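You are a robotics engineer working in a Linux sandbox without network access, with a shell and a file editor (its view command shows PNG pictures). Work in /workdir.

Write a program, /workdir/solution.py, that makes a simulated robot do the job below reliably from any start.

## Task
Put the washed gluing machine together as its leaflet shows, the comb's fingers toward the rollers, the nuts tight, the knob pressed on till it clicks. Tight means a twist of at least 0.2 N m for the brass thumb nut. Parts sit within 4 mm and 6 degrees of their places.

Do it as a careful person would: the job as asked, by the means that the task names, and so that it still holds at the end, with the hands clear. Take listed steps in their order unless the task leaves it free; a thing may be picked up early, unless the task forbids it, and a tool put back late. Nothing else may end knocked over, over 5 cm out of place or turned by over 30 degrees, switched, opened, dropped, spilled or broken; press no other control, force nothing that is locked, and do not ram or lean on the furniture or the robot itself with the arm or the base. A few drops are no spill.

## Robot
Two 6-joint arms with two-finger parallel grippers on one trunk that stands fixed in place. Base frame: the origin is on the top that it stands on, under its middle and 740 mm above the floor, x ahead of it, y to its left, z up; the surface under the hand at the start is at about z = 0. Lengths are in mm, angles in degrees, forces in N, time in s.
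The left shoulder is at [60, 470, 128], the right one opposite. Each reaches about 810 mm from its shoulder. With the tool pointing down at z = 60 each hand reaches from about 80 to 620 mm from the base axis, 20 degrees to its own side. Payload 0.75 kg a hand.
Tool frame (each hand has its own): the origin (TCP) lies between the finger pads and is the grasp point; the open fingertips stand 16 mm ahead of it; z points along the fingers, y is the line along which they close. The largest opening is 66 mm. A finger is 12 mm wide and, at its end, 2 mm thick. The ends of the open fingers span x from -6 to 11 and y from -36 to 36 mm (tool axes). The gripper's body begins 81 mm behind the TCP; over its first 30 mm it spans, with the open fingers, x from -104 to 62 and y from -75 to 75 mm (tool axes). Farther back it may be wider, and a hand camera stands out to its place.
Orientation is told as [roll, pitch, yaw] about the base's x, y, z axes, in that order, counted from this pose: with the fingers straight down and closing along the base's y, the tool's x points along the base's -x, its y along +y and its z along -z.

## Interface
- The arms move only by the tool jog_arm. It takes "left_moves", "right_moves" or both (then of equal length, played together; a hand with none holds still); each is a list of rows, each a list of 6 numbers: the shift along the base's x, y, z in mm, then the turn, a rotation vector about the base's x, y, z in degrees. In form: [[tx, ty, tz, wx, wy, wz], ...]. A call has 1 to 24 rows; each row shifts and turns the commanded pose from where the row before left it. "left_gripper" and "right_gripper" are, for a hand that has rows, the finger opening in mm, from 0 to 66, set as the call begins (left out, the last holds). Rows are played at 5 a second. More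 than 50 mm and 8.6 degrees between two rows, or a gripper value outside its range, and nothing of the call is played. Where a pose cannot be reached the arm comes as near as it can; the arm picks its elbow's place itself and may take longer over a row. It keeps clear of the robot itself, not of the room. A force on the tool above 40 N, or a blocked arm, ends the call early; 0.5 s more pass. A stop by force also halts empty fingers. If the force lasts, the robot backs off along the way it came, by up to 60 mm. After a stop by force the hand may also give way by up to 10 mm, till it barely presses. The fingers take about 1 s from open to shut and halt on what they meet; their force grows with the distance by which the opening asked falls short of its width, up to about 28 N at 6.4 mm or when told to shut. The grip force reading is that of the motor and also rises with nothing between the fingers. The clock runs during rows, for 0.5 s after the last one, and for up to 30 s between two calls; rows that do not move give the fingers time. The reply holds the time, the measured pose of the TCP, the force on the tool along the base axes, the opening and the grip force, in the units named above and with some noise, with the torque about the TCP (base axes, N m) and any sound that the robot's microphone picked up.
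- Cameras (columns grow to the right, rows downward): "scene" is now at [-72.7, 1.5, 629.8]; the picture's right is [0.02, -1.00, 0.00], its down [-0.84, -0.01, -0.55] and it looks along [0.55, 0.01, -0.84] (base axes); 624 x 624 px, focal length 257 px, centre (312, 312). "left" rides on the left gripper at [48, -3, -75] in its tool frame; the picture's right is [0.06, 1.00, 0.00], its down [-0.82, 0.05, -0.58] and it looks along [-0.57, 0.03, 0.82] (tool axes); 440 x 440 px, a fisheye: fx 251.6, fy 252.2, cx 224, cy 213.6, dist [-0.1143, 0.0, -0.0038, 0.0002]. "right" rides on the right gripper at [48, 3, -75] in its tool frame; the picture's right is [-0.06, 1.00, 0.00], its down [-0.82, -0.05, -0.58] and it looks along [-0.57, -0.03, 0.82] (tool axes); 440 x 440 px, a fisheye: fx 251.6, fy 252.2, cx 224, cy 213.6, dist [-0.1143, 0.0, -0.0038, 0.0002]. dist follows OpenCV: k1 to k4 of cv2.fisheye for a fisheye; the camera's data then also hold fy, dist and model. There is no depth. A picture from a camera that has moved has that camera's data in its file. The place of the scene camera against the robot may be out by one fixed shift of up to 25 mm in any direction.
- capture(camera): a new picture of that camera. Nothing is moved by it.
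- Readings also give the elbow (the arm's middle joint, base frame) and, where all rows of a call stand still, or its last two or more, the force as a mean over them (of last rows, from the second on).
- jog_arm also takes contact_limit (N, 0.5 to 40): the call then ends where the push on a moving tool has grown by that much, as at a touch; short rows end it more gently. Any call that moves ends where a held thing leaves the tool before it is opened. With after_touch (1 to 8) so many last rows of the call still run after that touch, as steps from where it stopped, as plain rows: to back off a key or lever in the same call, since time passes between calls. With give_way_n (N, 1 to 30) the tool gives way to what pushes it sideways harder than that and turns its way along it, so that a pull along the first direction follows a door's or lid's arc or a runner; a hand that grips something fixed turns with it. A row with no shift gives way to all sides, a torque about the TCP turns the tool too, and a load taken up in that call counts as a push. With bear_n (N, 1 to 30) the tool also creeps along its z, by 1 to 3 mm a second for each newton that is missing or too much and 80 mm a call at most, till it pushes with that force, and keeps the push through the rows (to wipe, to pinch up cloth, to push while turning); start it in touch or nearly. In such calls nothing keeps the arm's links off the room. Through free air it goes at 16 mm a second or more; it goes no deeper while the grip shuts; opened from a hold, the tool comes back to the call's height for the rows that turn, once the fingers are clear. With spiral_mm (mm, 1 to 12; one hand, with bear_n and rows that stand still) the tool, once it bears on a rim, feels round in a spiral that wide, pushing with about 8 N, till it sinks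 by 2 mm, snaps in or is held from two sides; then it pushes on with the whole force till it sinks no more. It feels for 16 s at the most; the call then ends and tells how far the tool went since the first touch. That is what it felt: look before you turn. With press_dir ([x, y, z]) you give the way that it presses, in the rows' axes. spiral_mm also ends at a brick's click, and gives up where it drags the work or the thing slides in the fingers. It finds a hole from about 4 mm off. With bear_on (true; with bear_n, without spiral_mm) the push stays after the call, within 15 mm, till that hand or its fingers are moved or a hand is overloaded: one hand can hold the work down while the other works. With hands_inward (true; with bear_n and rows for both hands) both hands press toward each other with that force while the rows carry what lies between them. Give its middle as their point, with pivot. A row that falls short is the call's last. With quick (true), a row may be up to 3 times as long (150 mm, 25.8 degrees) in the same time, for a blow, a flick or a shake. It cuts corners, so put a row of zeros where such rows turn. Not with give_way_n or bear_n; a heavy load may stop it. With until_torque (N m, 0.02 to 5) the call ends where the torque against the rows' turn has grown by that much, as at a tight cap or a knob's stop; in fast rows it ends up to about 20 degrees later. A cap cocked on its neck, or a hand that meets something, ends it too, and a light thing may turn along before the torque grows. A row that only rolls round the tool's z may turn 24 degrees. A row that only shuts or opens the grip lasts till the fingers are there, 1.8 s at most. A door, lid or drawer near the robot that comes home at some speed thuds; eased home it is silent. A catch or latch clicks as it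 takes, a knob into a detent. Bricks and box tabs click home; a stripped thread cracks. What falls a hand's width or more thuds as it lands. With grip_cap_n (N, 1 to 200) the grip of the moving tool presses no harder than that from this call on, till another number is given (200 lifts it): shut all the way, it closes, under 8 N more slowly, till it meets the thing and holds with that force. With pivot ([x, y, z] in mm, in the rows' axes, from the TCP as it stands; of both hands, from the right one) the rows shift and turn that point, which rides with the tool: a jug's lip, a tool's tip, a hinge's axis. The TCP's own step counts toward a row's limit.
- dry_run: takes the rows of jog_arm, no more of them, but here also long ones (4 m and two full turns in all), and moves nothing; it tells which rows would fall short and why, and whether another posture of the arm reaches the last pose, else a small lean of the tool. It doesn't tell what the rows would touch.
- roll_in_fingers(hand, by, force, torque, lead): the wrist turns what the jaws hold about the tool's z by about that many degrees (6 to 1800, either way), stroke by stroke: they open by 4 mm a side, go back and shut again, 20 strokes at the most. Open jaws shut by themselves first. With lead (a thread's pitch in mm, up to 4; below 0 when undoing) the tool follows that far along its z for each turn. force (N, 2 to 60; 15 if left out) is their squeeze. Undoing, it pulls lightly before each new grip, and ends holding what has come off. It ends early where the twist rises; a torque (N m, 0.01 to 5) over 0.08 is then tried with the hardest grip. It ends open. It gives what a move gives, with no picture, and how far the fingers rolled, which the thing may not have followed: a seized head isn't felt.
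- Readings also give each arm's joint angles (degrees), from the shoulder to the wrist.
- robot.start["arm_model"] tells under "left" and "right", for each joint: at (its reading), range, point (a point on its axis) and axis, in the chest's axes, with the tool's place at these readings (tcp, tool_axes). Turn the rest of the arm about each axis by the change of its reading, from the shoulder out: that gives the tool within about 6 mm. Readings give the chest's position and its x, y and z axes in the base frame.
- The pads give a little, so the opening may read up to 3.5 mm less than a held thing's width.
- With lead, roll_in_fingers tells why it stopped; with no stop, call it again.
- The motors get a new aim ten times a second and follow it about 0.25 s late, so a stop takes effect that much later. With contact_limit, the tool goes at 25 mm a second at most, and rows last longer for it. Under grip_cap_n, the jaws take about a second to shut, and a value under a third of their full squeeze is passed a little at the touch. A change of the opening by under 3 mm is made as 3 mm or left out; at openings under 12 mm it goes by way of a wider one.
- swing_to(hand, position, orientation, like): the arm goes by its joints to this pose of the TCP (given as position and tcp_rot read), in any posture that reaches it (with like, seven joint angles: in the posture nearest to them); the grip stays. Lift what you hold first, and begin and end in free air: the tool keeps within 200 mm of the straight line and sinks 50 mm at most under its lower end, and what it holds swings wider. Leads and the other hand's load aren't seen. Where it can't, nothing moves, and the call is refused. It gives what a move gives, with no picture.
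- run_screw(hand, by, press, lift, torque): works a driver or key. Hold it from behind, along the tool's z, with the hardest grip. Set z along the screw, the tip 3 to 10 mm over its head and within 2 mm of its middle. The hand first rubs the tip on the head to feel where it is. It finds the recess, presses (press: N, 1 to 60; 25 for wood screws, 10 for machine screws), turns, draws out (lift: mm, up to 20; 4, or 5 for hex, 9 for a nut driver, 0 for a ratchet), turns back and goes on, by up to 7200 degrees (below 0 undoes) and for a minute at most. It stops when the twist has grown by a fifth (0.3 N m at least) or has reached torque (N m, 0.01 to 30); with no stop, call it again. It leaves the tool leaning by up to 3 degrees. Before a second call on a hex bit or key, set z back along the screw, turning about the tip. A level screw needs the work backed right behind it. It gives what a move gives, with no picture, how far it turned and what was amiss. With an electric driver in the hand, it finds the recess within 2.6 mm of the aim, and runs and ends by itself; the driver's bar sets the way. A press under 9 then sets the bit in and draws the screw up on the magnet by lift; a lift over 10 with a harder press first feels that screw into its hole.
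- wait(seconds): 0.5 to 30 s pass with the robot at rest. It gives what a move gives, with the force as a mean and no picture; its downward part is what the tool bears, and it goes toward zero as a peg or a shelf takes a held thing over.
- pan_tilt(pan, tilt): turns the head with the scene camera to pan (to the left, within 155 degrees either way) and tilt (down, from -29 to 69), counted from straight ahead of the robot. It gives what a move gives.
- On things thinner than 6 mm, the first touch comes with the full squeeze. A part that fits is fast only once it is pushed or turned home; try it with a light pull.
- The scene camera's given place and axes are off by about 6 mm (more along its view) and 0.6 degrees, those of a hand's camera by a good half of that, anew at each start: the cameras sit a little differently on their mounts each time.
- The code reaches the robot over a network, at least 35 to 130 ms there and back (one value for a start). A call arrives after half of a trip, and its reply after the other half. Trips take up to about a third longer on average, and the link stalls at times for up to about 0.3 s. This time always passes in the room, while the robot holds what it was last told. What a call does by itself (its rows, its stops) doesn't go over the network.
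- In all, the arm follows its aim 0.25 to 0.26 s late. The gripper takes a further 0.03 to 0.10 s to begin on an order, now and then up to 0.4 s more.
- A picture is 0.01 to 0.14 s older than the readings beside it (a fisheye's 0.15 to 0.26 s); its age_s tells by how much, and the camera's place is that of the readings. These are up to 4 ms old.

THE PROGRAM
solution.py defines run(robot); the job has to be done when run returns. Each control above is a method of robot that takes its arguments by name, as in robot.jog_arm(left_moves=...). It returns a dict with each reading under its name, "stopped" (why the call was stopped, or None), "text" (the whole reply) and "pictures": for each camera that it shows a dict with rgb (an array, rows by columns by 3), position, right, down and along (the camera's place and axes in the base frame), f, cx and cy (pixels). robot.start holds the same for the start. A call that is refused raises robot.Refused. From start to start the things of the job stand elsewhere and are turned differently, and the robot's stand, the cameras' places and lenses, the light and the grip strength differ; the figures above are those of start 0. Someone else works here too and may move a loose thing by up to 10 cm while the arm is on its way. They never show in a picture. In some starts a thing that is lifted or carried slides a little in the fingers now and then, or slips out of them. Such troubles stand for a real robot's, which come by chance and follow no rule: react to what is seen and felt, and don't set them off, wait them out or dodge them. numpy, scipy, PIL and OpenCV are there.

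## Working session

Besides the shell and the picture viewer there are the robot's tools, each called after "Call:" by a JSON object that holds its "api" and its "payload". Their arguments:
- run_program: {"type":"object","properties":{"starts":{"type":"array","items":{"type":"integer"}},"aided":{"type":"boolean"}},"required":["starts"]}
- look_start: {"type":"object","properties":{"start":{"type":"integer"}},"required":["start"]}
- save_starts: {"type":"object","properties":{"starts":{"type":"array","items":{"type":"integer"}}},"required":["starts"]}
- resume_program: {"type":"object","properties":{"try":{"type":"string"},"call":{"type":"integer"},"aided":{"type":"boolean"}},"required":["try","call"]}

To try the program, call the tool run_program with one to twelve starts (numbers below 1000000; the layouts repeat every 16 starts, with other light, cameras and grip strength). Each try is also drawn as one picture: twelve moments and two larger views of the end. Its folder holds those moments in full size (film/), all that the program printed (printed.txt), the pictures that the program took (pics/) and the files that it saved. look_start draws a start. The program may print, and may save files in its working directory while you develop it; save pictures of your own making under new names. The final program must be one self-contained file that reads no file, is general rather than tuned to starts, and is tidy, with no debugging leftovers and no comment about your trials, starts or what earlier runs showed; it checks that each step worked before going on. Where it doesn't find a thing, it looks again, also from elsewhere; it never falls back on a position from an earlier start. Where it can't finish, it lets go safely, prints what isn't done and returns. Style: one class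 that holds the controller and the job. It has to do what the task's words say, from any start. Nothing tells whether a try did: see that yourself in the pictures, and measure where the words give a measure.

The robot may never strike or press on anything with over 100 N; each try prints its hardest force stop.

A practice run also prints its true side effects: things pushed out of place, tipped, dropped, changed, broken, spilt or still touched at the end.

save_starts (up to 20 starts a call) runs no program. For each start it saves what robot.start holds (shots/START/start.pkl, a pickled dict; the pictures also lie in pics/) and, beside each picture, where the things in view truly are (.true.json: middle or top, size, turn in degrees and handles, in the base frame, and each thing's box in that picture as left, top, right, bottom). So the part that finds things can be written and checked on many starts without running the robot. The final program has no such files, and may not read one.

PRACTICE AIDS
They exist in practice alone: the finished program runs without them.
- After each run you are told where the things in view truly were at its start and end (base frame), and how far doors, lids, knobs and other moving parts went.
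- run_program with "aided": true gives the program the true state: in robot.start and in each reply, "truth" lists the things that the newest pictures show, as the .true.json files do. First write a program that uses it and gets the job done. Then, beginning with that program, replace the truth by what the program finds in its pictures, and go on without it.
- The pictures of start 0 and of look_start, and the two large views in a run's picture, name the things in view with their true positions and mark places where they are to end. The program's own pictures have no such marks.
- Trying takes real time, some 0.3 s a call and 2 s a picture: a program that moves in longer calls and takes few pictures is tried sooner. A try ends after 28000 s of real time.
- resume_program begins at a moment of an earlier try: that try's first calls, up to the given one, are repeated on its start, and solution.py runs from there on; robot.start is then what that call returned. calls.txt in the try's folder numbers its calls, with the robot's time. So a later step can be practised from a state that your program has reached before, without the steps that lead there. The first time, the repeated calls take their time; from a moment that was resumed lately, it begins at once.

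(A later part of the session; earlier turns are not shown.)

View /tmp/a.png

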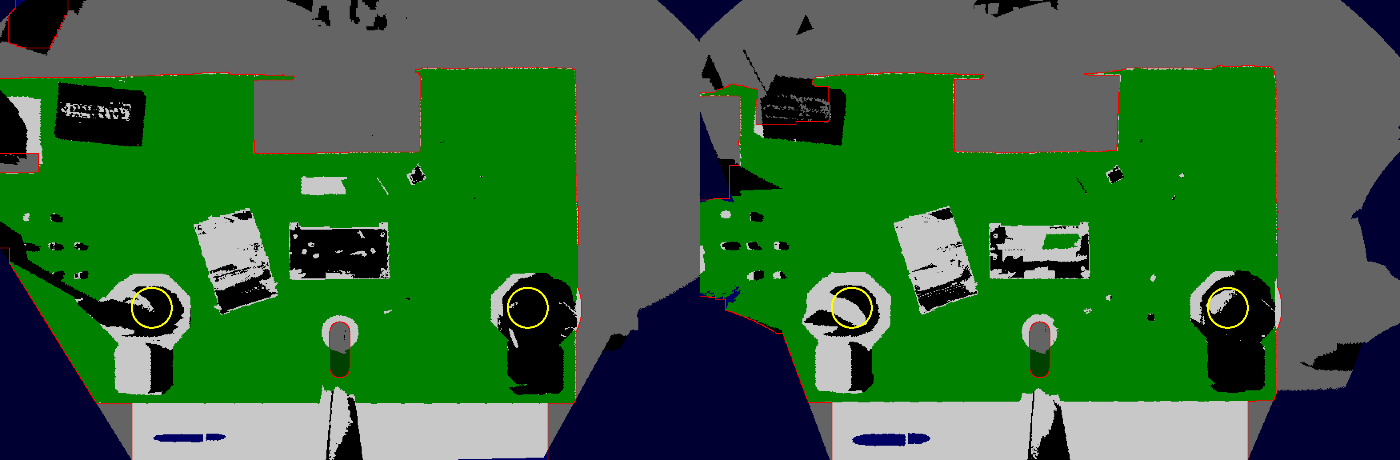

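```bash
cd /workdir && wc -l src/*.py && cat dev/ed.py dev/build.sh && cp -r src src_bak8 && cat src/10_geometry.py src/20_models.py
```

```text
   282 src/10_geometry.py
   135 src/20_models.py
   270 src/30_vision.py
   185 src/35_detect.py
    59 src/40_table.py
   164 src/45_plan.py
   378 src/50_control.py
   497 src/60_handle.py
  1970 total
def sub(name, old, new, count=1):
    import glob
    path=glob.glob(f'/workdir/src/{name}*.py')[0]
    s=open(path).read()
    assert s.count(old)>=1, (path, old[:80])
    assert count==0 or s.count(old)==1, ('ambiguous', path, old[:80])
    open(path,'w').write(s.replace(old,new))
def cut(name, start, end, new):
    """replace from the line holding start up to (not including) the line holding end"""
    import glob
    path=glob.glob(f'/workdir/src/{name}*.py')[0]
    s=open(path).read()
    a=s.index(start); b=s.index(end,a+1) if end else len(s)
    open(path,'w').write(s[:a]+new+s[b:])
#!/bin/bash
# build.sh exp.py : solution.py = sources + dev harness + experiment ; no argument: the final program
cd /workdir
if [ -z "$1" ]; then cat src/[0-9]*.py | grep -vE '^\s*self\.note\(|#dev$' > solution.py; else cat src/[0-9]*.py dev/harness.py dev/$1 > solution.py; fi
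python -c "import ast;ast.parse(open('solution.py').read())"; wc -l solution.py
"""Put the gluing machine together with two soft arms and their cameras.

Lengths are in mm and angles in degrees.  Poses are 4 x 4 matrices; "world" is the robot's base
frame, "machine" has its origin on the table under the middle slots, x to the rear, y to the left.
"""
import contextlib
import functools
import itertools
import math
from types import SimpleNamespace as Record

import cv2
import numpy as np
from scipy.spatial.transform import Rotation

AXES = np.eye(3)
Setback = RuntimeError  # a step did not go as planned and has to be taken up again


# ---------------------------------------------------------------------------------- poses

def rigid(rotation, at=(0, 0, 0)):
    matrix = np.eye(4)
    matrix[:3, :3], matrix[:3, 3] = rotation, at
    return matrix


def spin(axis, angle):
    """Rotation matrix about the x (0), y (1) or z (2) axis."""
    c, s = math.cos(math.radians(angle)), math.sin(math.radians(angle))
    return np.array((((1, 0, 0), (0, c, -s), (0, s, c)), ((c, 0, s), (0, 1, 0), (-s, 0, c)),
                     ((c, -s, 0), (s, c, 0), (0, 0, 1)))[axis])


def pose(x=0, y=0, z=0, roll=0, pitch=0, yaw=0):
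    return rigid(spin(2, yaw) @ spin(1, pitch) @ spin(0, roll), (x, y, z))


def inverse(matrix):
    return rigid(matrix[:3, :3].T, -matrix[:3, 3] @ matrix[:3, :3])


def carry(matrix, points):
    return points @ matrix[:3, :3].T + matrix[:3, 3]


def twist(step):
    """The pose made of a shift and a rotation vector."""
    return rigid(Rotation.from_rotvec(step[3:], degrees=True).as_matrix(), step[:3])


def between(first, second):
    """Shift and rotation vector, in the outer axes, that lead from one pose to another."""
    turn = Rotation.from_matrix(second[:3, :3] @ first[:3, :3].T).as_rotvec(degrees=True)
    return np.r_[second[:3, 3] - first[:3, 3], turn]


def moved(matrix, step):
    """The pose shifted, and turned about its own origin, in the outer axes."""
    return rigid(twist(step)[:3, :3] @ matrix[:3, :3], matrix[:3, 3] + step[:3])


def lifted(matrix, height):
    return rigid(matrix[:3, :3], matrix[:3, 3] + (0, 0, height))


def norm(vector):
    return np.linalg.norm(vector, axis=-1)


def unit(vector):
    return vector / norm(vector)[..., None]


def spread(sigmas, rotation=AXES):
    """Covariance of a small pose change whose deviations are given along the rotation's axes."""
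    both = np.kron(np.eye(2), rotation)
    return both @ np.diag(np.square(sigmas)) @ both.T


# ---------------------------------------------------------------------------------- the arms

SHOULDERS = {"left": np.array((60., 470, 128)), "right": np.array((60., -470, 128))}
UPPER_ARM, FOREARM, HAND = 305.94, 300.0, 199.8
JOINT_RANGE = np.array(((-135, -62, 14, -100, 14, -168), (135, 78, 150, 100, 121, 168)))
AIM_RANGE = JOINT_RANGE + np.array(((-5,), (5,)))
FRICTION = np.array((0.28, 0.55, 0.42, 0.12, 0.15, 0.28))  # how far each joint trails its aim
SOFTNESS = np.array((0.72, 0.22, 0.22, 0.75, 0.5, 0.6))  # and how far it gives, per N m
TIP = np.array((3.9, 0, 15.2))  # middle of the fingertips, tool axes
DOWN = pose(pitch=180)


def limbs(hand, q):
    """Elbow, wrist and tool pose at these joint angles."""
    upper = spin(2, q[0]) @ spin(1, q[1])
    fore = upper @ spin(1, q[2])
    elbow = SHOULDERS[hand] + UPPER_ARM * upper[:, 2]
    wrist = elbow + FOREARM * fore[:, 2]
    rotation = fore @ spin(2, q[3]) @ spin(1, q[4]) @ spin(2, q[5])
    return elbow, wrist, rigid(rotation, wrist + HAND * rotation[:, 2])


def forward(hand, q):
    return limbs(hand, q)[2]


def joints(hand, tool):
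    """Elbow-up joint angles for a tool pose; out of reach, those of the stretched arm."""
    x, y, z = tool[:3, 3] - HAND * tool[:3, 2] - SHOULDERS[hand]
    cosine = (x * x + y * y + z * z - UPPER_ARM ** 2 - FOREARM ** 2) / (2 * UPPER_ARM * FOREARM)
    bend = math.acos(min(max(cosine, -1), 1))
    lean = math.atan2(math.hypot(x, y), z) - math.atan2(
        FOREARM * math.sin(bend), UPPER_ARM + FOREARM * math.cos(bend))
    arm = np.degrees((math.atan2(y, x), lean, bend))
    m = (spin(2, arm[0]) @ spin(1, arm[1] + arm[2])).T @ tool[:3, :3]
    return np.r_[arm, np.degrees((math.atan2(m[1, 2], m[0, 2]), math.acos(min(m[2, 2], 1)),
                                  math.atan2(m[2, 1], -m[2, 0])))]


def in_rows(hand, start, end):
    """Joint angles on the way to the end, in steps that are short enough for a row."""
    step = between(forward(hand, start), forward(hand, end))
    turn = norm(step[3:]) / (8.2 if norm(step[:3]) > 1e-6 else 23)
    return np.linspace(start, end, int(max(norm(step[:3]) / 46, turn)) + 2)[1:]


def giving(hand, q, point, force):
    """How far beyond these joint angles the aims must lie for a point of the tool to push with a force."""
    levers = [carry(forward(hand, q + step), point) - carry(forward(hand, q), point) for step in 0.01 * np.eye(6)]
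    return SOFTNESS * (np.array(levers) @ force) / math.radians(0.01) / 1000


def in_range(q):
    return bool(np.all((q > JOINT_RANGE[0]) & (q < JOINT_RANGE[1])))


def confined(q, limits):
    """Joint angles brought within limits; an arm that is stretched too far keeps its direction."""
    return np.clip(q + max(limits[0, 2] - q[2], 0) * np.array((0, -0.5, 1, 0, -0.5, 0)), *limits)


def flexed(q, errors):
    """True joint angles from the motors' readings: offsets plus give under the hand's weight."""
    a, b, c, d = np.radians((q[1], q[1] + q[2], q[3], q[4]))
    weight = (0, math.sin(a) + math.sin(b), math.sin(b), -math.sin(b) * math.sin(c) * math.sin(d),
              math.sin(b) * math.cos(c) * math.cos(d) + math.cos(b) * math.sin(d), 0)
    return q + errors[:6] + errors[6:12] * weight


def finger_section(z, gap):
    """Corners of one finger's cross-section at this z of the tool."""
    back = TIP[2] - z
    near = np.interp(back, (0, 59, 67), (8.7, 20.5, 31.5))
    inner, outer = gap / 2 + 0.1 * back, gap / 2 + min(2.1 + 0.44 * back, 28)
    far = max(-1 - 0.366 * back, -28)
    return np.array(((far, inner, z), (near, inner, z), (near, outer, z), (far, outer, z)))


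def grid(*spans, step):
    """Points on the surface of a box."""
    ticks = [np.linspace(a, b, int((b - a) / step) + 2) for a, b in spans]
    points = np.stack(np.meshgrid(*ticks), -1).reshape(-1, len(spans))
    return points[(np.abs(points[..., None] - np.array(spans)) < 1e-6).any((1, 2))]


HAND_BODY = np.vstack([grid(*box, step=7) for box in (
    ((-24, 26), (-76, 76), (-116, -74)), ((-105, -56), (-23, 23), (-138, -96)),
    ((33, 63), (-14, 14), (-98, -66)))] + [grid((-40, 40), (-35, 35), (-235, -116), step=14)])


@functools.lru_cache(None)
def hand_points(gap):
    """Points all over the gripper, in tool axes."""
    points = [HAND_BODY]
    for z in np.r_[TIP[2] + 0.5, 13:-12:-4, -12:-82:-7]:
        (x0, y0, _), _, (x1, y1, _), _ = finger_section(z, gap)
        ring = grid((x0, x1), (y0, y1), step=3.5 if z > -12 else 6)
        points += [np.c_[ring * (1, side), np.full(len(ring), z)] for side in (1, -1)]
    return np.vstack(points)


# ---------------------------------------------------------------------------------- shapes

def across(axis):
    return [a for a in range(3) if a != axis]


def circle(rod, level, count):
    """Points and tangents on a rod's rim; a rod is (axis, a, b, low, high, radius)."""
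    axis, a, b, _, _, radius = rod
    u, v = AXES[across(axis)]
    turn = (np.arange(count)[:, None] + 0.5) * 2 * np.pi / count
    return ((a + radius * np.cos(turn)) * u + (b + radius * np.sin(turn)) * v + level * AXES[axis],
            np.cos(turn) * v - np.sin(turn) * u)


def line(start, end, step):
    count = max(round(norm(end - start) / step), 1)
    return (start + np.outer((np.arange(count) + 0.5) / count, end - start),
            np.tile(unit(end - start), (count, 1)))


def inside(shape, points):
    def within(rod):
        axis, a, b, low, high, radius = rod
        return ((norm(points[:, across(axis)] - (a, b)) < radius)
                & (points[:, axis] > low) & (points[:, axis] < high))

    solid = ((points[:, None] > shape.boxes[..., 0])
             & (points[:, None] < shape.boxes[..., 1])).all(2).any(1)
    for rod in shape.rods:
        solid |= within(rod)
    for rod in shape.holes:
        solid &= ~within(rod)
    return solid


def make_shape(boxes=(), rods=(), holes=(), lines=(), step=1.5):
    """A solid of boxes and rods less bored holes, with its sharp edges and its convex pieces."""
    def ordered(rod):
        return (*rod[:3], *sorted(rod[3:5]), rod[5])

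    def chunks(low, high):
        ticks = np.linspace(low, high, int((high - low) / 45) + 2)
        return list(zip(ticks, ticks[1:]))

    shape = Record(boxes=np.sort(np.reshape(boxes, (-1, 3, 2)).astype(float)), step=step, pieces=[],
                   rods=[ordered(rod) for rod in rods], holes=[ordered(rod) for rod in holes])
    edges = [line(np.array(a, float), np.array(b, float), step) for a, b in lines]
    for box in shape.boxes:
        corners = np.array(list(itertools.product(*box)))
        edges += [line(a, b, step) for a, b in itertools.combinations(corners, 2)
                  if np.count_nonzero(a != b) == 1]
        shape.pieces += [np.array(list(itertools.product(*spans)))
                         for spans in itertools.product(*(chunks(*span) for span in box))]
    for rod in shape.rods + shape.holes:
        edges += [circle(rod, end, max(round(6.3 * rod[5] / step), 8)) for end in rod[3:5]]
    for rod in shape.rods:
        shape.pieces += [np.vstack([circle(rod, end, 16)[0] for end in ends])
                         for ends in chunks(*rod[3:5])]
    points, tangents = map(np.vstack, zip(*edges))
    u = unit(np.cross(tangents, (0.53, 0.31, 0.79)))
    v = np.cross(tangents, u)
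    filled = sum(inside(shape, points + 0.25 * (math.cos(t) * u + math.sin(t) * v)).astype(int)
                 for t in np.arange(16) * np.pi / 8)
    sharp = (filled % 16 > 0) & (np.abs(filled - 8) > 1)
    shape.points, shape.tangents = points[sharp], tangents[sharp]
    return shape


def outline(shape, eye):
    """Edge points and tangents of a shape, with the rods' contours as seen from the eye."""
    edges = [(shape.points, shape.tangents)]
    for axis, a, b, low, high, radius in shape.rods:
        u, v = AXES[across(axis)]
        da, db = eye @ u - a, eye @ v - b
        for side in (1, -1):
            turn = math.atan2(db, da) + side * math.acos(min(radius / math.hypot(da, db), 1))
            foot = (a + radius * math.cos(turn)) * u + (b + radius * math.sin(turn)) * v
            edges.append(line(foot + low * AXES[axis], foot + high * AXES[axis], shape.step))
    return map(np.vstack, zip(*edges))


def hidden(shape, eye, points, shrink=0.15):
    """Which points the shape hides from the eye."""
    ray = points - eye
    ray[np.abs(ray) < 1e-9] = 1e-9
    mask = np.zeros(len(points), bool)
    for box in shape.boxes:
        near, far = (box[:, 0] + shrink - eye) / ray, (box[:, 1] - shrink - eye) / ray
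        enter, leave = np.minimum(near, far).max(1), np.maximum(near, far).min(1)
        mask |= (enter < leave) & (enter < 1) & (leave > 0)
    for axis, a, b, low, high, radius in shape.rods:
        flat, offset = ray[:, across(axis)], eye[across(axis)] - (a, b)
        square, mixed = (flat * flat).sum(1), flat @ offset
        root = np.sqrt(np.maximum(mixed ** 2 - square * (offset @ offset - (radius - shrink) ** 2), 0))
        near, far = (np.array([[low + shrink], [high - shrink]]) - eye[axis]) / ray[:, axis]
        enter = np.maximum((-mixed - root) / square, np.minimum(near, far))
        leave = np.minimum((root - mixed) / square, np.maximum(near, far))
        mask |= (enter < leave) & (enter < 1) & (leave > 0)
    return mask


# ---------------------------------------------------------------------------------- the machine

SIDES = (1, -1)
PLATE = ((-62, -49.6, 74), (-49.6, -42.4, 56), (-42.4, -34, 74), (-34, -12.6, 111),
         (-12.6, 12.6, 36), (12.6, 34, 111), (34, 37.4, 74), (37.4, 46.6, 48),
         (46.6, 62, 74))  # a side plate's columns: from x, to x, top
FRAME = make_shape(
    [(-72, 72, -125, 125, 0, 8)]
    + [(a, b, 95 * side, 105 * side, 8, top) for side in SIDES for a, b, top in PLATE],
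    [(2, x, 100 * side, 111, 133.5, 3) for side in SIDES for x in (-25, 25)], step=2.5)


def make_kind(name, colour, count, shape, plan, rests, grips, flips=(), axis=None, play=(1.5, 1, 1),
              trim=None, stands=None, falls=()):
    """A sort of part.  Its own axes are those of the machine when it is in place.

    The plan is its rough width and length from above.  A rest is its height, roll and pitch as it is
    laid out, and the play is how far these may be off; the stands are the rests in which it may be
    set down, and the falls those in which it may land.  Flips, and turns about the axis, leave the
    part as it was.  The trim is the colour of its thin pieces, and how far along it they reach.
    """
    turns = [np.eye(4)]
    if axis is not None:
        turns = [rigid(spin(axis, angle)) for angle in range(0, 360, 15)]
    for flip in flips:
        turns += [rigid(spin(flip, 180)) @ turn for turn in turns]
    coats = [(colour, shape.pieces)]
    if trim:
        thin = [np.sort(np.ptp(piece, axis=0))[1] < 17 and np.abs(piece[:, 1]).max() < trim[1]
                for piece in shape.pieces]
        coats = [(tint, [piece for piece, flag in zip(shape.pieces, thin) if flag == wanted])
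                 for tint, wanted in ((colour, False), (trim[0], True))]
    rests, stands, falls = ([pose(0, 0, *rest) for rest in group] for group in (rests, stands or rests, falls))
    return Record(name=name, coats=coats, count=count, shape=shape, plan=plan, grips=grips, holds=None,
                  rests=rests, stands=stands, falls=falls, play=play, axis=axis, turns=turns,
                  cloud=np.unique(np.vstack(shape.pieces + [shape.points[::4]]).round(1), axis=0))


def grip(point, closing, width, cost=0, bite=0):
    """The fingertips reach to a point of a part, or a bite beyond it, and close along this direction."""
    return Record(point=point, closing=closing, width=width, cost=cost, bite=bite)


def block(half, grooves):
    """A bearing or a spacer: a core between two flanges, grooved for the shafts."""
    return make_shape(
        [(-12, 12, -5.85, 5.85, -half, half)] + [(-16, 16, 5.85 * s, 9.5 * s, -half, half) for s in SIDES],
        holes=[(1, 0, half * end, -9.5, 9.5, 5.6) for end in grooves],
        lines=[((5.6 * s, -9.5, half * end), (5.6 * s, 9.5, half * end)) for s in SIDES for end in grooves])


def roller(body, shaft, collars, right_end=-112):
    return make_shape(rods=[(1, 0, 0, -70, 70, body), (1, 0, 0, right_end, -70, shaft), (1, 0, 0, 70, 112, shaft)]
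                      + [(1, 0, 0, *collar) for collar in collars], step=2)


X, Y, Z = AXES
BEARING = make_kind(
    "bearing", "yellow", 4, block(8, (1,)), (28, 22), [(8, 0, 0), (8, 180, 0)],
    [grip((0, 0, 0), Y, 19), grip((0, 0, -2.6), Y, 19), grip((0, 0, 0), X, 32, 8)], (2,),
    stands=[(8, 0, 0), (8, 180, 0), (16, 0, 90)], falls=[(16, 0, 90), (9.5, 90, 0)])
SPACER = make_kind(
    "spacer", "pale", 2, block(21, SIDES), (30, 24), [(21, 0, 0)],
    [grip((0, 0, 9), Y, 19), grip((0, 0, 9), X, 32, 8)], (0, 2), falls=[(16, 0, 90), (9.5, 90, 0)])
CAP = make_kind(
    "cap bar", "black", 2,
    make_shape([(-35, 35, -9, 9, -6, 6)], holes=[(2, 25 * s, 0, -6, 6, 4) for s in SIDES]),
    (70, 18), [(6, 0, 0)], [grip((0, 0, 0), Y, 18, bite=1), grip((0, 0, 0), Z, 12, 8)], (0, 2),
    stands=[(6, 0, 0), (11, 40, 0)], falls=[(9, 90, 0)])
NUT = make_kind(
    "nut", "yellow", 4,
    make_shape(rods=[(2, 0, 0, -3.5, 6.5, 12.45), (2, 0, 0, -6.5, -3.5, 7)], holes=[(2, 0, 0, -6.5, 6.5, 3.6)]),
    (24, 24), [(6.5, 0, 0)], [grip((0, 0, -2.5), Y, 25.5)], axis=2)
PAN = make_kind(
    "pan", "pale", 1,
    make_shape([(-34, 34, -80, 80, -14, -12)] + [(32 * s, 34 * s, -80, 80, -12, 14) for s in SIDES]
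               + [(-32, 32, 78 * s, 80 * s, -12, 14) for s in SIDES], step=2.5),
    (70, 160), [(14, 0, 0)], [grip((33, 0, 0), X, 2)], (2,))
BRASS = make_kind(
    "brass roller", "yellow", 1, roller(26, 5, ((86, 90, 8.2), (-90, -86, 8.2), (-114, -112, 8.2)), -128),
    (52, 140), [(38, 0, 0)], [grip((0, 0, 0), X, 52, bite=5)], axis=1, play=(5, 2, 1), trim=("shaft", 200),
    stands=[(26, 0, 0)], falls=[(26, 0, 0)])
RUBBER = make_kind(
    "rubber roller", "black", 1, roller(16, 5, ((86, 90, 8.2), (-90, -86, 8.2))),
    (32, 140), [(28, 0, 0)], [grip((0, 0, 0), X, 32, bite=5)], (2,), axis=1, play=(5, 2, 1), trim=("shaft", 200),
    stands=[(16, 0, 0)], falls=[(16, 0, 0)])
STEEL = make_kind(
    "steel roller", "mirror", 1, roller(15, 4, ((90.3, 94.2, 7.3), (-94.2, -90.3, 7.3))),
    (30, 140), [(27, 0, 0)], [grip((0, 0, 0), X, 30, bite=3)], (2,), axis=1, play=(5, 2, 1), trim=("shaft", 200),
    stands=[(15, 0, 0)], falls=[(15, 0, 0)])
COMB = make_kind(
    "comb", "mirror", 1,
    make_shape([(-2.65, 2.65, -111, 111, -11, 11)] + [(-6.3, 6.3, 90.2 * s, 93.5 * s, -11, 11) for s in SIDES]
               + [(2.65, 25, y - 3, y + 3, 1, 3) for y in (-54, -27, 27, 54)], step=2),
    (5, 222), [(13, 0, 0), (24, 0, 0), (10, 0, -90), (15, 0, 44), (18, 0, 130)],
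    [grip((0, 0, -2), X, 5.3), grip((10, 0, 2), Y, 60, 25, bite=2), grip((0, 0, 0), Z, 22, 8, bite=1.5)],
    play=(6, 3, 10), trim=("blade", 80),
    stands=[(11, 0, 0), (6.3, 0, -90)])
KNOB = make_kind(
    "knob", "black", 1, make_shape(rods=[(1, 0, 0, -14, 14, 20.5)], holes=[(1, 0, 0, 0, 14, 6.2)]),
    (40, 28), [(31, 0, 0)], [grip((0, 0, 0), X, 41, bite=3)], axis=1, play=(3, 3, 1),
    stands=[(20.5, 0, 0)], falls=[(20.5, 0, 0), (14, 90, 0)])
KINDS = (BRASS, RUBBER, STEEL, PAN, COMB, KNOB, CAP, SPACER, BEARING, NUT)


def make_step(kind, seat, gates, past=4, rub=False, back=Z, nudge=(0, 0, 0), drop=0, room=0, slack=3,
              lean=(0, 57)):
    """A part and its seat in the machine.

    It goes in against 'back' and may catch at the gates, so far short of its seat; it is through
    one when it is seen 'past' it, and some parts may be rubbed through.  Once in, it is nudged by
    so much.  Where the hand has no room at the seat it is let go 'drop' short of it, give or take
    the slack; the hand's pose is planned 'room' above it, leaning by an angle in the span 'lean'.
    """
    hover = max(gates[0] + 25, 155 - seat[2, 3]) if back[2] else gates[0] + 20
    return Record(kind=kind, seat=seat, gate=gates[0], gates=gates, back=back, hover=hover, past=past, rub=rub,
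                  nudge=np.array(nudge), drop=drop, room=room, lean=lean, slack=slack)


TIGHT = 0.2  # N m, for a nut
STROKE = 160  # the wrist turns a nut from so far on one side to so far on the other
NUT_PAD = TIP - (3, 0, 0)  # a nut has to be held near the tool's axis
STEPS = (  # in the leaflet's order
    [make_step(BEARING, pose(0, 100 * s, 44), [75], nudge=(0, 4 * s, 0), drop=6, room=8, slack=4.5) for s in SIDES]
    + [make_step(PAN, pose(0, 0, 22), [10], past=3, drop=3, room=4, slack=6),
       make_step(BRASS, pose(0, 0, 52), [8.2], past=3, rub=True, slack=5.5),
       make_step(COMB, pose(-46, 0, 67), [18], rub=True),
       make_step(STEEL, pose(42, 0, 52), [29.3], rub=True, drop=14, room=33, slack=4)]
    + [make_step(SPACER, pose(0, 100 * s, 73), [59], nudge=(0, 4 * s, 0)) for s in SIDES]
    + [make_step(RUBBER, pose(0, 0, 94), [8.2], past=3, rub=True, slack=5.5)]
    + [make_step(BEARING, pose(0, 100 * s, 102, roll=180), [17]) for s in SIDES]
    + [make_step(CAP, pose(0, 100 * s, 117), [22.5, 10], rub=True) for s in SIDES]
    + [make_step(NUT, pose(x, 100 * s, 129.5), [11.5], past=1.6, lean=(0, 3)) for s in SIDES for x in (25, -25)]
    + [make_step(KNOB, pose(0, -127, 52), [15], back=-Y, lean=(25, 57))])
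```

```bash
cd /workdir && cat src/30_vision.py
```

```text
# ---------------------------------------------------------------------------------- pictures

MARGIN = 48  # the widest search in a picture, in pixels
BLANK, BURNT, MAT, YELLOW, WOOD, RED, BLACK, DIM, PALE = range(9)  # the tints that pixels are sorted by
EVIDENCE = {"yellow": np.float32((0, 0.1, -1, 1, -0.2, -1, -0.3, -0.3, -0.1)),  # of each tint for a colour
            "pale": np.float32((0, 0.5, -1, -0.5, -0.7, -1, -0.5, 0.3, 1)),
            "mirror": np.float32((0, 0.9, -0.6, -0.5, -0.5, -1, -0.2, 0.3, 1)),
            "shaft": np.float32((0, 1, -1.5, -0.5, -1, -1, 1, 2, 2)),
            "blade": np.float32((0, 0.5, -2, 5, 0.5, -1, 0, 0, 0)),
            "black": np.float32((0, 0, -1, -1, -0.7, -0.7, 1, 0.7, -0.2))}


def make_view(picture, fingers=None, mat=None):
    """A picture with its lens, its camera's pose as given, and the maps that are read from it."""
    rgb = np.asarray(picture["rgb"], np.float32)
    u, _, v = np.linalg.svd(np.array([picture[k] for k in ("right", "down", "along")], float).T)
    view = Record(pose=rigid(u @ v, picture["position"]), bend=picture.get("dist"), rgb=rgb,
                  focal=np.array((picture["f"], picture.get("fy", picture["f"]))),
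                  centre=np.array((picture["cx"], picture["cy"])) - 0.5,
                  image=cv2.GaussianBlur(16 * np.sqrt(rgb + 6), (0, 0), 0.6))
    view.free = np.zeros(rgb.shape[:2], bool)
    view.free[3:-3, 3:-3] = True
    if view.bend is not None:
        rows, columns = np.indices(view.free.shape)
        view.free &= np.hypot(columns - view.centre[0], rows - view.centre[1]) < 231
    if fingers:
        view.free &= ~finger_mask(view, *fingers)
    paint(view, mat)
    return view


def paint(view, mat=None):
    """Sort the pixels by their colour beside that of the green mat, and map the edges by direction.

    The mat is the greenest thing in sight, or the one that is like the mat of an earlier view.
    """
    rgb = cv2.GaussianBlur(view.rgb, (0, 0), 0.7) + 12
    logs = np.log(rgb)
    lit = view.free & (rgb[..., 1] > 65) & (rgb.max(2) < 260)
    hues = cv2.blur(logs[..., ::2] - logs[..., 1:2], (5, 5))
    if mat is None:
        alike = lit & (hues[..., 0] < np.percentile(hues[lit, 0], 4) + 0.07)
    else:
        alike = lit & (norm(hues - (mat[::2] - mat[1])) < 0.08)
    view.mat = np.median(logs[alike], 0) if mat is None or alike.sum() > 4000 else mat
    logs -= view.mat
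    warm, cool = logs[..., 0] - logs[..., 1], logs[..., 2] - logs[..., 1]
    view.tints = np.select(
        (~view.free,
         (cool < -0.14) & (cool < -0.72 * warm),
         (warm > 0.29) & (cool < -0.2 * warm),
         warm > 0.33,
         logs[..., 1] < -0.85,
         warm + np.maximum(cool, 0) < 0.11,
         rgb.max(2) > 260,
         logs[..., 1] < -0.55),
        (BLANK, YELLOW, WOOD, RED, BLACK, MAT, BURNT, DIM), PALE)
    soft = cv2.GaussianBlur(view.image, (0, 0), 0.8)
    right, down = (cv2.Sobel(soft, cv2.CV_32F, *order, scale=1 / 8) for order in ((1, 0), (0, 1)))
    steps = np.array([norm(right * math.cos(t) + down * math.sin(t)) for t in np.arange(8) * np.pi / 8])
    steps = np.maximum(steps - np.roll(steps, 4, 0), 0)
    view.edges = steps / (steps + 6)


def pixels(view, points):
    """Where points in camera axes show."""
    if view.bend is None:
        return points[..., :2] / np.maximum(points[..., 2:], 1) * view.focal + view.centre
    radius = norm(points[..., :2]) + 1e-9
    angle = np.minimum(np.arctan2(radius, points[..., 2]), 1.45)
    bent = angle * np.polyval((*view.bend[::-1], 1), angle * angle)
    return points[..., :2] * (bent / radius)[..., None] * view.focal + view.centre


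def project(view, points):
    return pixels(view, carry(inverse(view.pose), points))


def rays(view, places):
    """Unit directions, in camera axes, in which pixels look."""
    flat = (np.asarray(places, float) - view.centre) / view.focal
    bent = norm(flat) + 1e-9
    angle = np.arctan(bent)
    for _ in range(0 if view.bend is None else 12):
        angle = np.minimum(bent / np.polyval((*view.bend[::-1], 1), angle * angle), 1.45)
    return np.concatenate((flat * (np.sin(angle) / bent)[..., None], np.cos(angle)[..., None]), -1)


def on_level(view, places, height):
    """World points at this height that the pixels show."""
    ray = rays(view, places) @ view.pose[:3, :3].T
    return view.pose[:3, 3] + ray * (height - view.pose[2, 3]) / np.minimum(ray[..., 2:], -0.05)


def sample(mask, places):
    """A picture-sized map at these pixels; zero outside the picture."""
    spots = np.rint(places).astype(int)
    within = ((spots >= 0) & (spots < mask.shape[::-1])).all(-1)
    return mask[spots[..., 1] * within, spots[..., 0] * within] * within


def fill(size, polygons, grow=0):
    mask = np.zeros(size, np.uint8)
    for polygon in polygons:
        cv2.fillConvexPoly(mask, cv2.convexHull(np.rint(polygon * 8).astype(np.int32)), 1, shift=3)
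    return cv2.dilate(mask, disc(grow)) > 0


def disc(radius):
    return cv2.getStructuringElement(cv2.MORPH_ELLIPSE, (2 * radius + 1, 2 * radius + 1))


def silhouette(view, shape, place, grow=0):
    seen = inverse(view.pose) @ place
    return fill(view.free.shape, [pixels(view, carry(seen, piece)) for piece in shape.pieces], grow)


def finger_mask(view, mount, gap):
    levels = (TIP[2], 5, -10, -25, -36, -44, -52, -62, -81)
    pieces = [np.vstack((finger_section(a, gap), finger_section(b, gap))) * (1, side, 1)
              for side in SIDES for a, b in zip(levels, levels[1:])]
    pieces += [np.array(list(itertools.product((-30, 10), (y, y + 20), (-81, -90))))
               for y in range(-80, 80, 20)]
    return fill(view.free.shape, [pixels(view, carry(inverse(mount), p)) for p in pieces], 2)


def edge_peaks(view, points, tangents, reach):
    """Search across model edges (camera axes) for steps in colour.

    Gives the steps' offsets in pixels and their signed sizes, how each offset changes when its
    point moves, and the edge's pixels per mm.
    """
    places = pixels(view, points)
    slopes = np.stack([pixels(view, points + 0.05 * axis) - places for axis in AXES], 2) / 0.05
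    along = np.einsum("nij,nj->ni", slopes, tangents)
    scale = norm(along) + 1e-9
    along /= scale[:, None]
    normal = np.c_[-along[:, 1], along[:, 0]]
    offsets = np.arange(-reach - 1, reach + 1.01, 0.5)
    spots = places[:, None] + offsets[:, None] * normal[:, None]
    profile = sum(cv2.remap(view.image, (spots + k * along[:, None]).astype(np.float32), None,
                            cv2.INTER_CUBIC, borderMode=cv2.BORDER_REPLICATE) for k in (-1, 0, 1)) / 3
    change = profile[:, 2:] - profile[:, :-2]
    size = norm(change)
    before, here, after = size[:, :-2], size[:, 1:-1], size[:, 2:]
    peak = (here > before) & (here >= after)
    found = offsets[2:-2] + 0.25 * (before - after) / np.minimum(before - 2 * here + after, -1e-6)
    return (found * peak, here * peak * np.sign(change.sum(2))[:, 1:-1],
            np.einsum("ni,nij->nj", normal, slopes), scale)


def solve_edges(found, strength, slopes, weight, stiffness, offset, reach):
    """The small pose change that lays edges on nearby steps, and what the steps tell about it."""
    step = np.zeros(6)
    for width in np.geomspace(0.6 * reach, max(0.2 * reach, 0.6), 6):
        share = strength * np.exp(-0.5 * ((found - (slopes @ step)[:, None]) / width) ** 2)
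        total = share.sum(1)
        trust = weight * total / (total + 0.15) / max(width, 1) ** 2
        information = slopes.T @ (slopes * trust[:, None])
        pull = slopes.T @ (trust * (share * found).sum(1) / (total + 1e-9))
        step = np.linalg.solve(information + stiffness, pull - stiffness @ offset)
    hits = (strength * np.exp(-0.5 * ((found - (slopes @ step)[:, None]) / 0.8) ** 2)).max(1)
    return step, information, hits


def in_sight(view, shape, place, others=()):
    """World points and tangents of those edges of a shape that the picture should show."""
    eye = carry(inverse(place), view.pose[:3, 3])
    points, tangents = outline(shape, eye)
    keep = sample(view.free, project(view, carry(place, points)))
    keep &= norm(np.cross(tangents, unit(points - eye))) > 0.25
    keep[keep] = ~hidden(shape, eye, points[keep])
    points, tangents = carry(place, points[keep]), tangents[keep] @ place[:3, :3].T
    for other, where in others:
        back = inverse(where)
        keep = ~hidden(other, carry(back, view.pose[:3, 3]), carry(back, points), 0)
        points, tangents = points[keep], tangents[keep]
    return points, tangents


def fit_edges(view, shape, guess, doubt, others=(), reaches=(6, 4, 2.5), start=None):
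    """Refine a shape's world pose, given with this covariance, on the edges in the picture."""
    fit = Record(pose=guess if start is None else start, score=0, length=0)
    stiffness, turn = np.linalg.inv(doubt), view.pose[:3, :3]
    for reach in reaches:
        points, tangents = in_sight(view, shape, fit.pose, others)
        if len(points) < 8:
            return Record(pose=guess, score=0, length=0)
        found, size, slopes, scale = edge_peaks(
            view, carry(inverse(view.pose), points), tangents @ turn, reach)
        slopes = slopes @ turn.T
        slopes = np.c_[slopes, np.radians(np.cross(points - fit.pose[:3, 3], slopes))]
        weight = np.minimum(scale * shape.step / 2.5, 1)
        step, fit.information, hits = solve_edges(
            found, size ** 2 / (size ** 2 + 64), slopes, weight / 2, stiffness,
            between(guess, fit.pose), reach)
        fit.pose, fit.length = moved(fit.pose, step), weight.sum()
        fit.score = hits @ weight / fit.length
    return fit


def fit_fingers(view, mount, gap):
    """The camera's true pose in the tool, from the outline of the open, empty fingers."""
    corners = ((8.67, 0, 15.2), (-0.96, 0, 15.2), (-20.4, 5.4, -38), (8.67, 2.1, 15.2), (16.9, 20.2, -26))
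    a, b, c, d, e = np.array(corners) + (0, gap / 2, 0)
    points, tangents = map(np.vstack, zip(line(a, b, 1.2), line(b, c, 2), line(e, d, 1.6)))
    points = np.vstack((points, points * (1, -1, 1)))
    tangents = np.vstack((tangents, tangents * (-1, 1, -1)))
    stiffness, tool = np.linalg.inv(spread((5, 5, 5, 0.1, 0.1, 0.1))), inverse(mount)
    for reach in (24, 14, 8, 4, 2.5):
        seen = carry(tool, points)
        found, size, slopes, _ = edge_peaks(view, seen, tangents @ tool[:3, :3].T, reach)
        size = np.maximum(size, 0)
        step, _, _ = solve_edges(
            found, size ** 2 / (size ** 2 + 225), np.c_[slopes, np.radians(np.cross(seen, slopes))],
            1, stiffness, between(np.eye(4), tool @ mount), reach)
        tool = twist(step) @ tool
    return inverse(tool)


def blobs(mask, least):
    """The connected patches of a mask that have at least so many pixels, largest first."""
    _, labels, stats, _ = cv2.connectedComponentsWithStats(mask.astype(np.uint8))
    areas = stats[1:, cv2.CC_STAT_AREA]
    return [labels == k + 1 for k in np.argsort(-areas) if areas[k] >= least]


def middle(mask):
    return np.argwhere(mask).mean(0)[::-1]


def edge_match(view, shape, place, radius, others=()):
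    """How well a shape's edges lie on the picture's, for each shift of up to so many pixels."""
    points, tangents = in_sight(view, shape, place, others)
    places = project(view, points)
    along = project(view, points + 0.1 * tangents) - places
    direction = np.rint(np.arctan2(along[:, 0], -along[:, 1]) * 8 / np.pi).astype(int) % 8
    if getattr(view, "padded", None) is None:
        view.padded = np.pad((view.edges - 0.25) * view.free, ((0, 0), (MARGIN, MARGIN), (MARGIN, MARGIN)))
    windows = np.lib.stride_tricks.sliding_window_view(view.padded, (2 * radius + 1,) * 2, (1, 2))
    columns, rows = np.rint(places).astype(int).T + MARGIN - radius
    weight = np.float32(np.minimum(norm(along) * 10 * shape.step, 2.5))
    return np.tensordot(weight, windows[direction, rows, columns], 1)


def best_shift(scores):
    row, column = np.unravel_index(scores.argmax(), scores.shape)
    return np.array((column, row)) - len(scores) // 2, scores[row, column]


def shifted(view, place, shift, level=False):
    """A pose moved so that it shows these pixels further on: round the camera, or on its level."""
    spot = project(view, place[:3, 3])
    if level:
        return rigid(place[:3, :3], on_level(view, spot + shift, place[2, 3]))
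    turn = np.degrees(np.cross(rays(view, spot), rays(view, spot + shift)))
    return view.pose @ twist(np.r_[0, 0, 0, turn]) @ inverse(view.pose) @ place


def find_frame(view, guess, doubt):
    """The frame's pose in this view when it is only roughly known."""
    starts = []
    for yaw, height in itertools.product(range(-9, 10, 3), (0, -12, 12)):
        start = lifted(guess @ pose(yaw=yaw), height)
        shift, score = best_shift(edge_match(view, FRAME, start, 45))
        starts.append((score, shifted(view, start, shift)))
    starts.sort(key=lambda pair: -pair[0])
    return max((fit_edges(view, FRAME, guess, doubt, (), (9, 6, 4, 2.5), start) for _, start in starts[:6]),
               key=lambda fit: fit.score)
```

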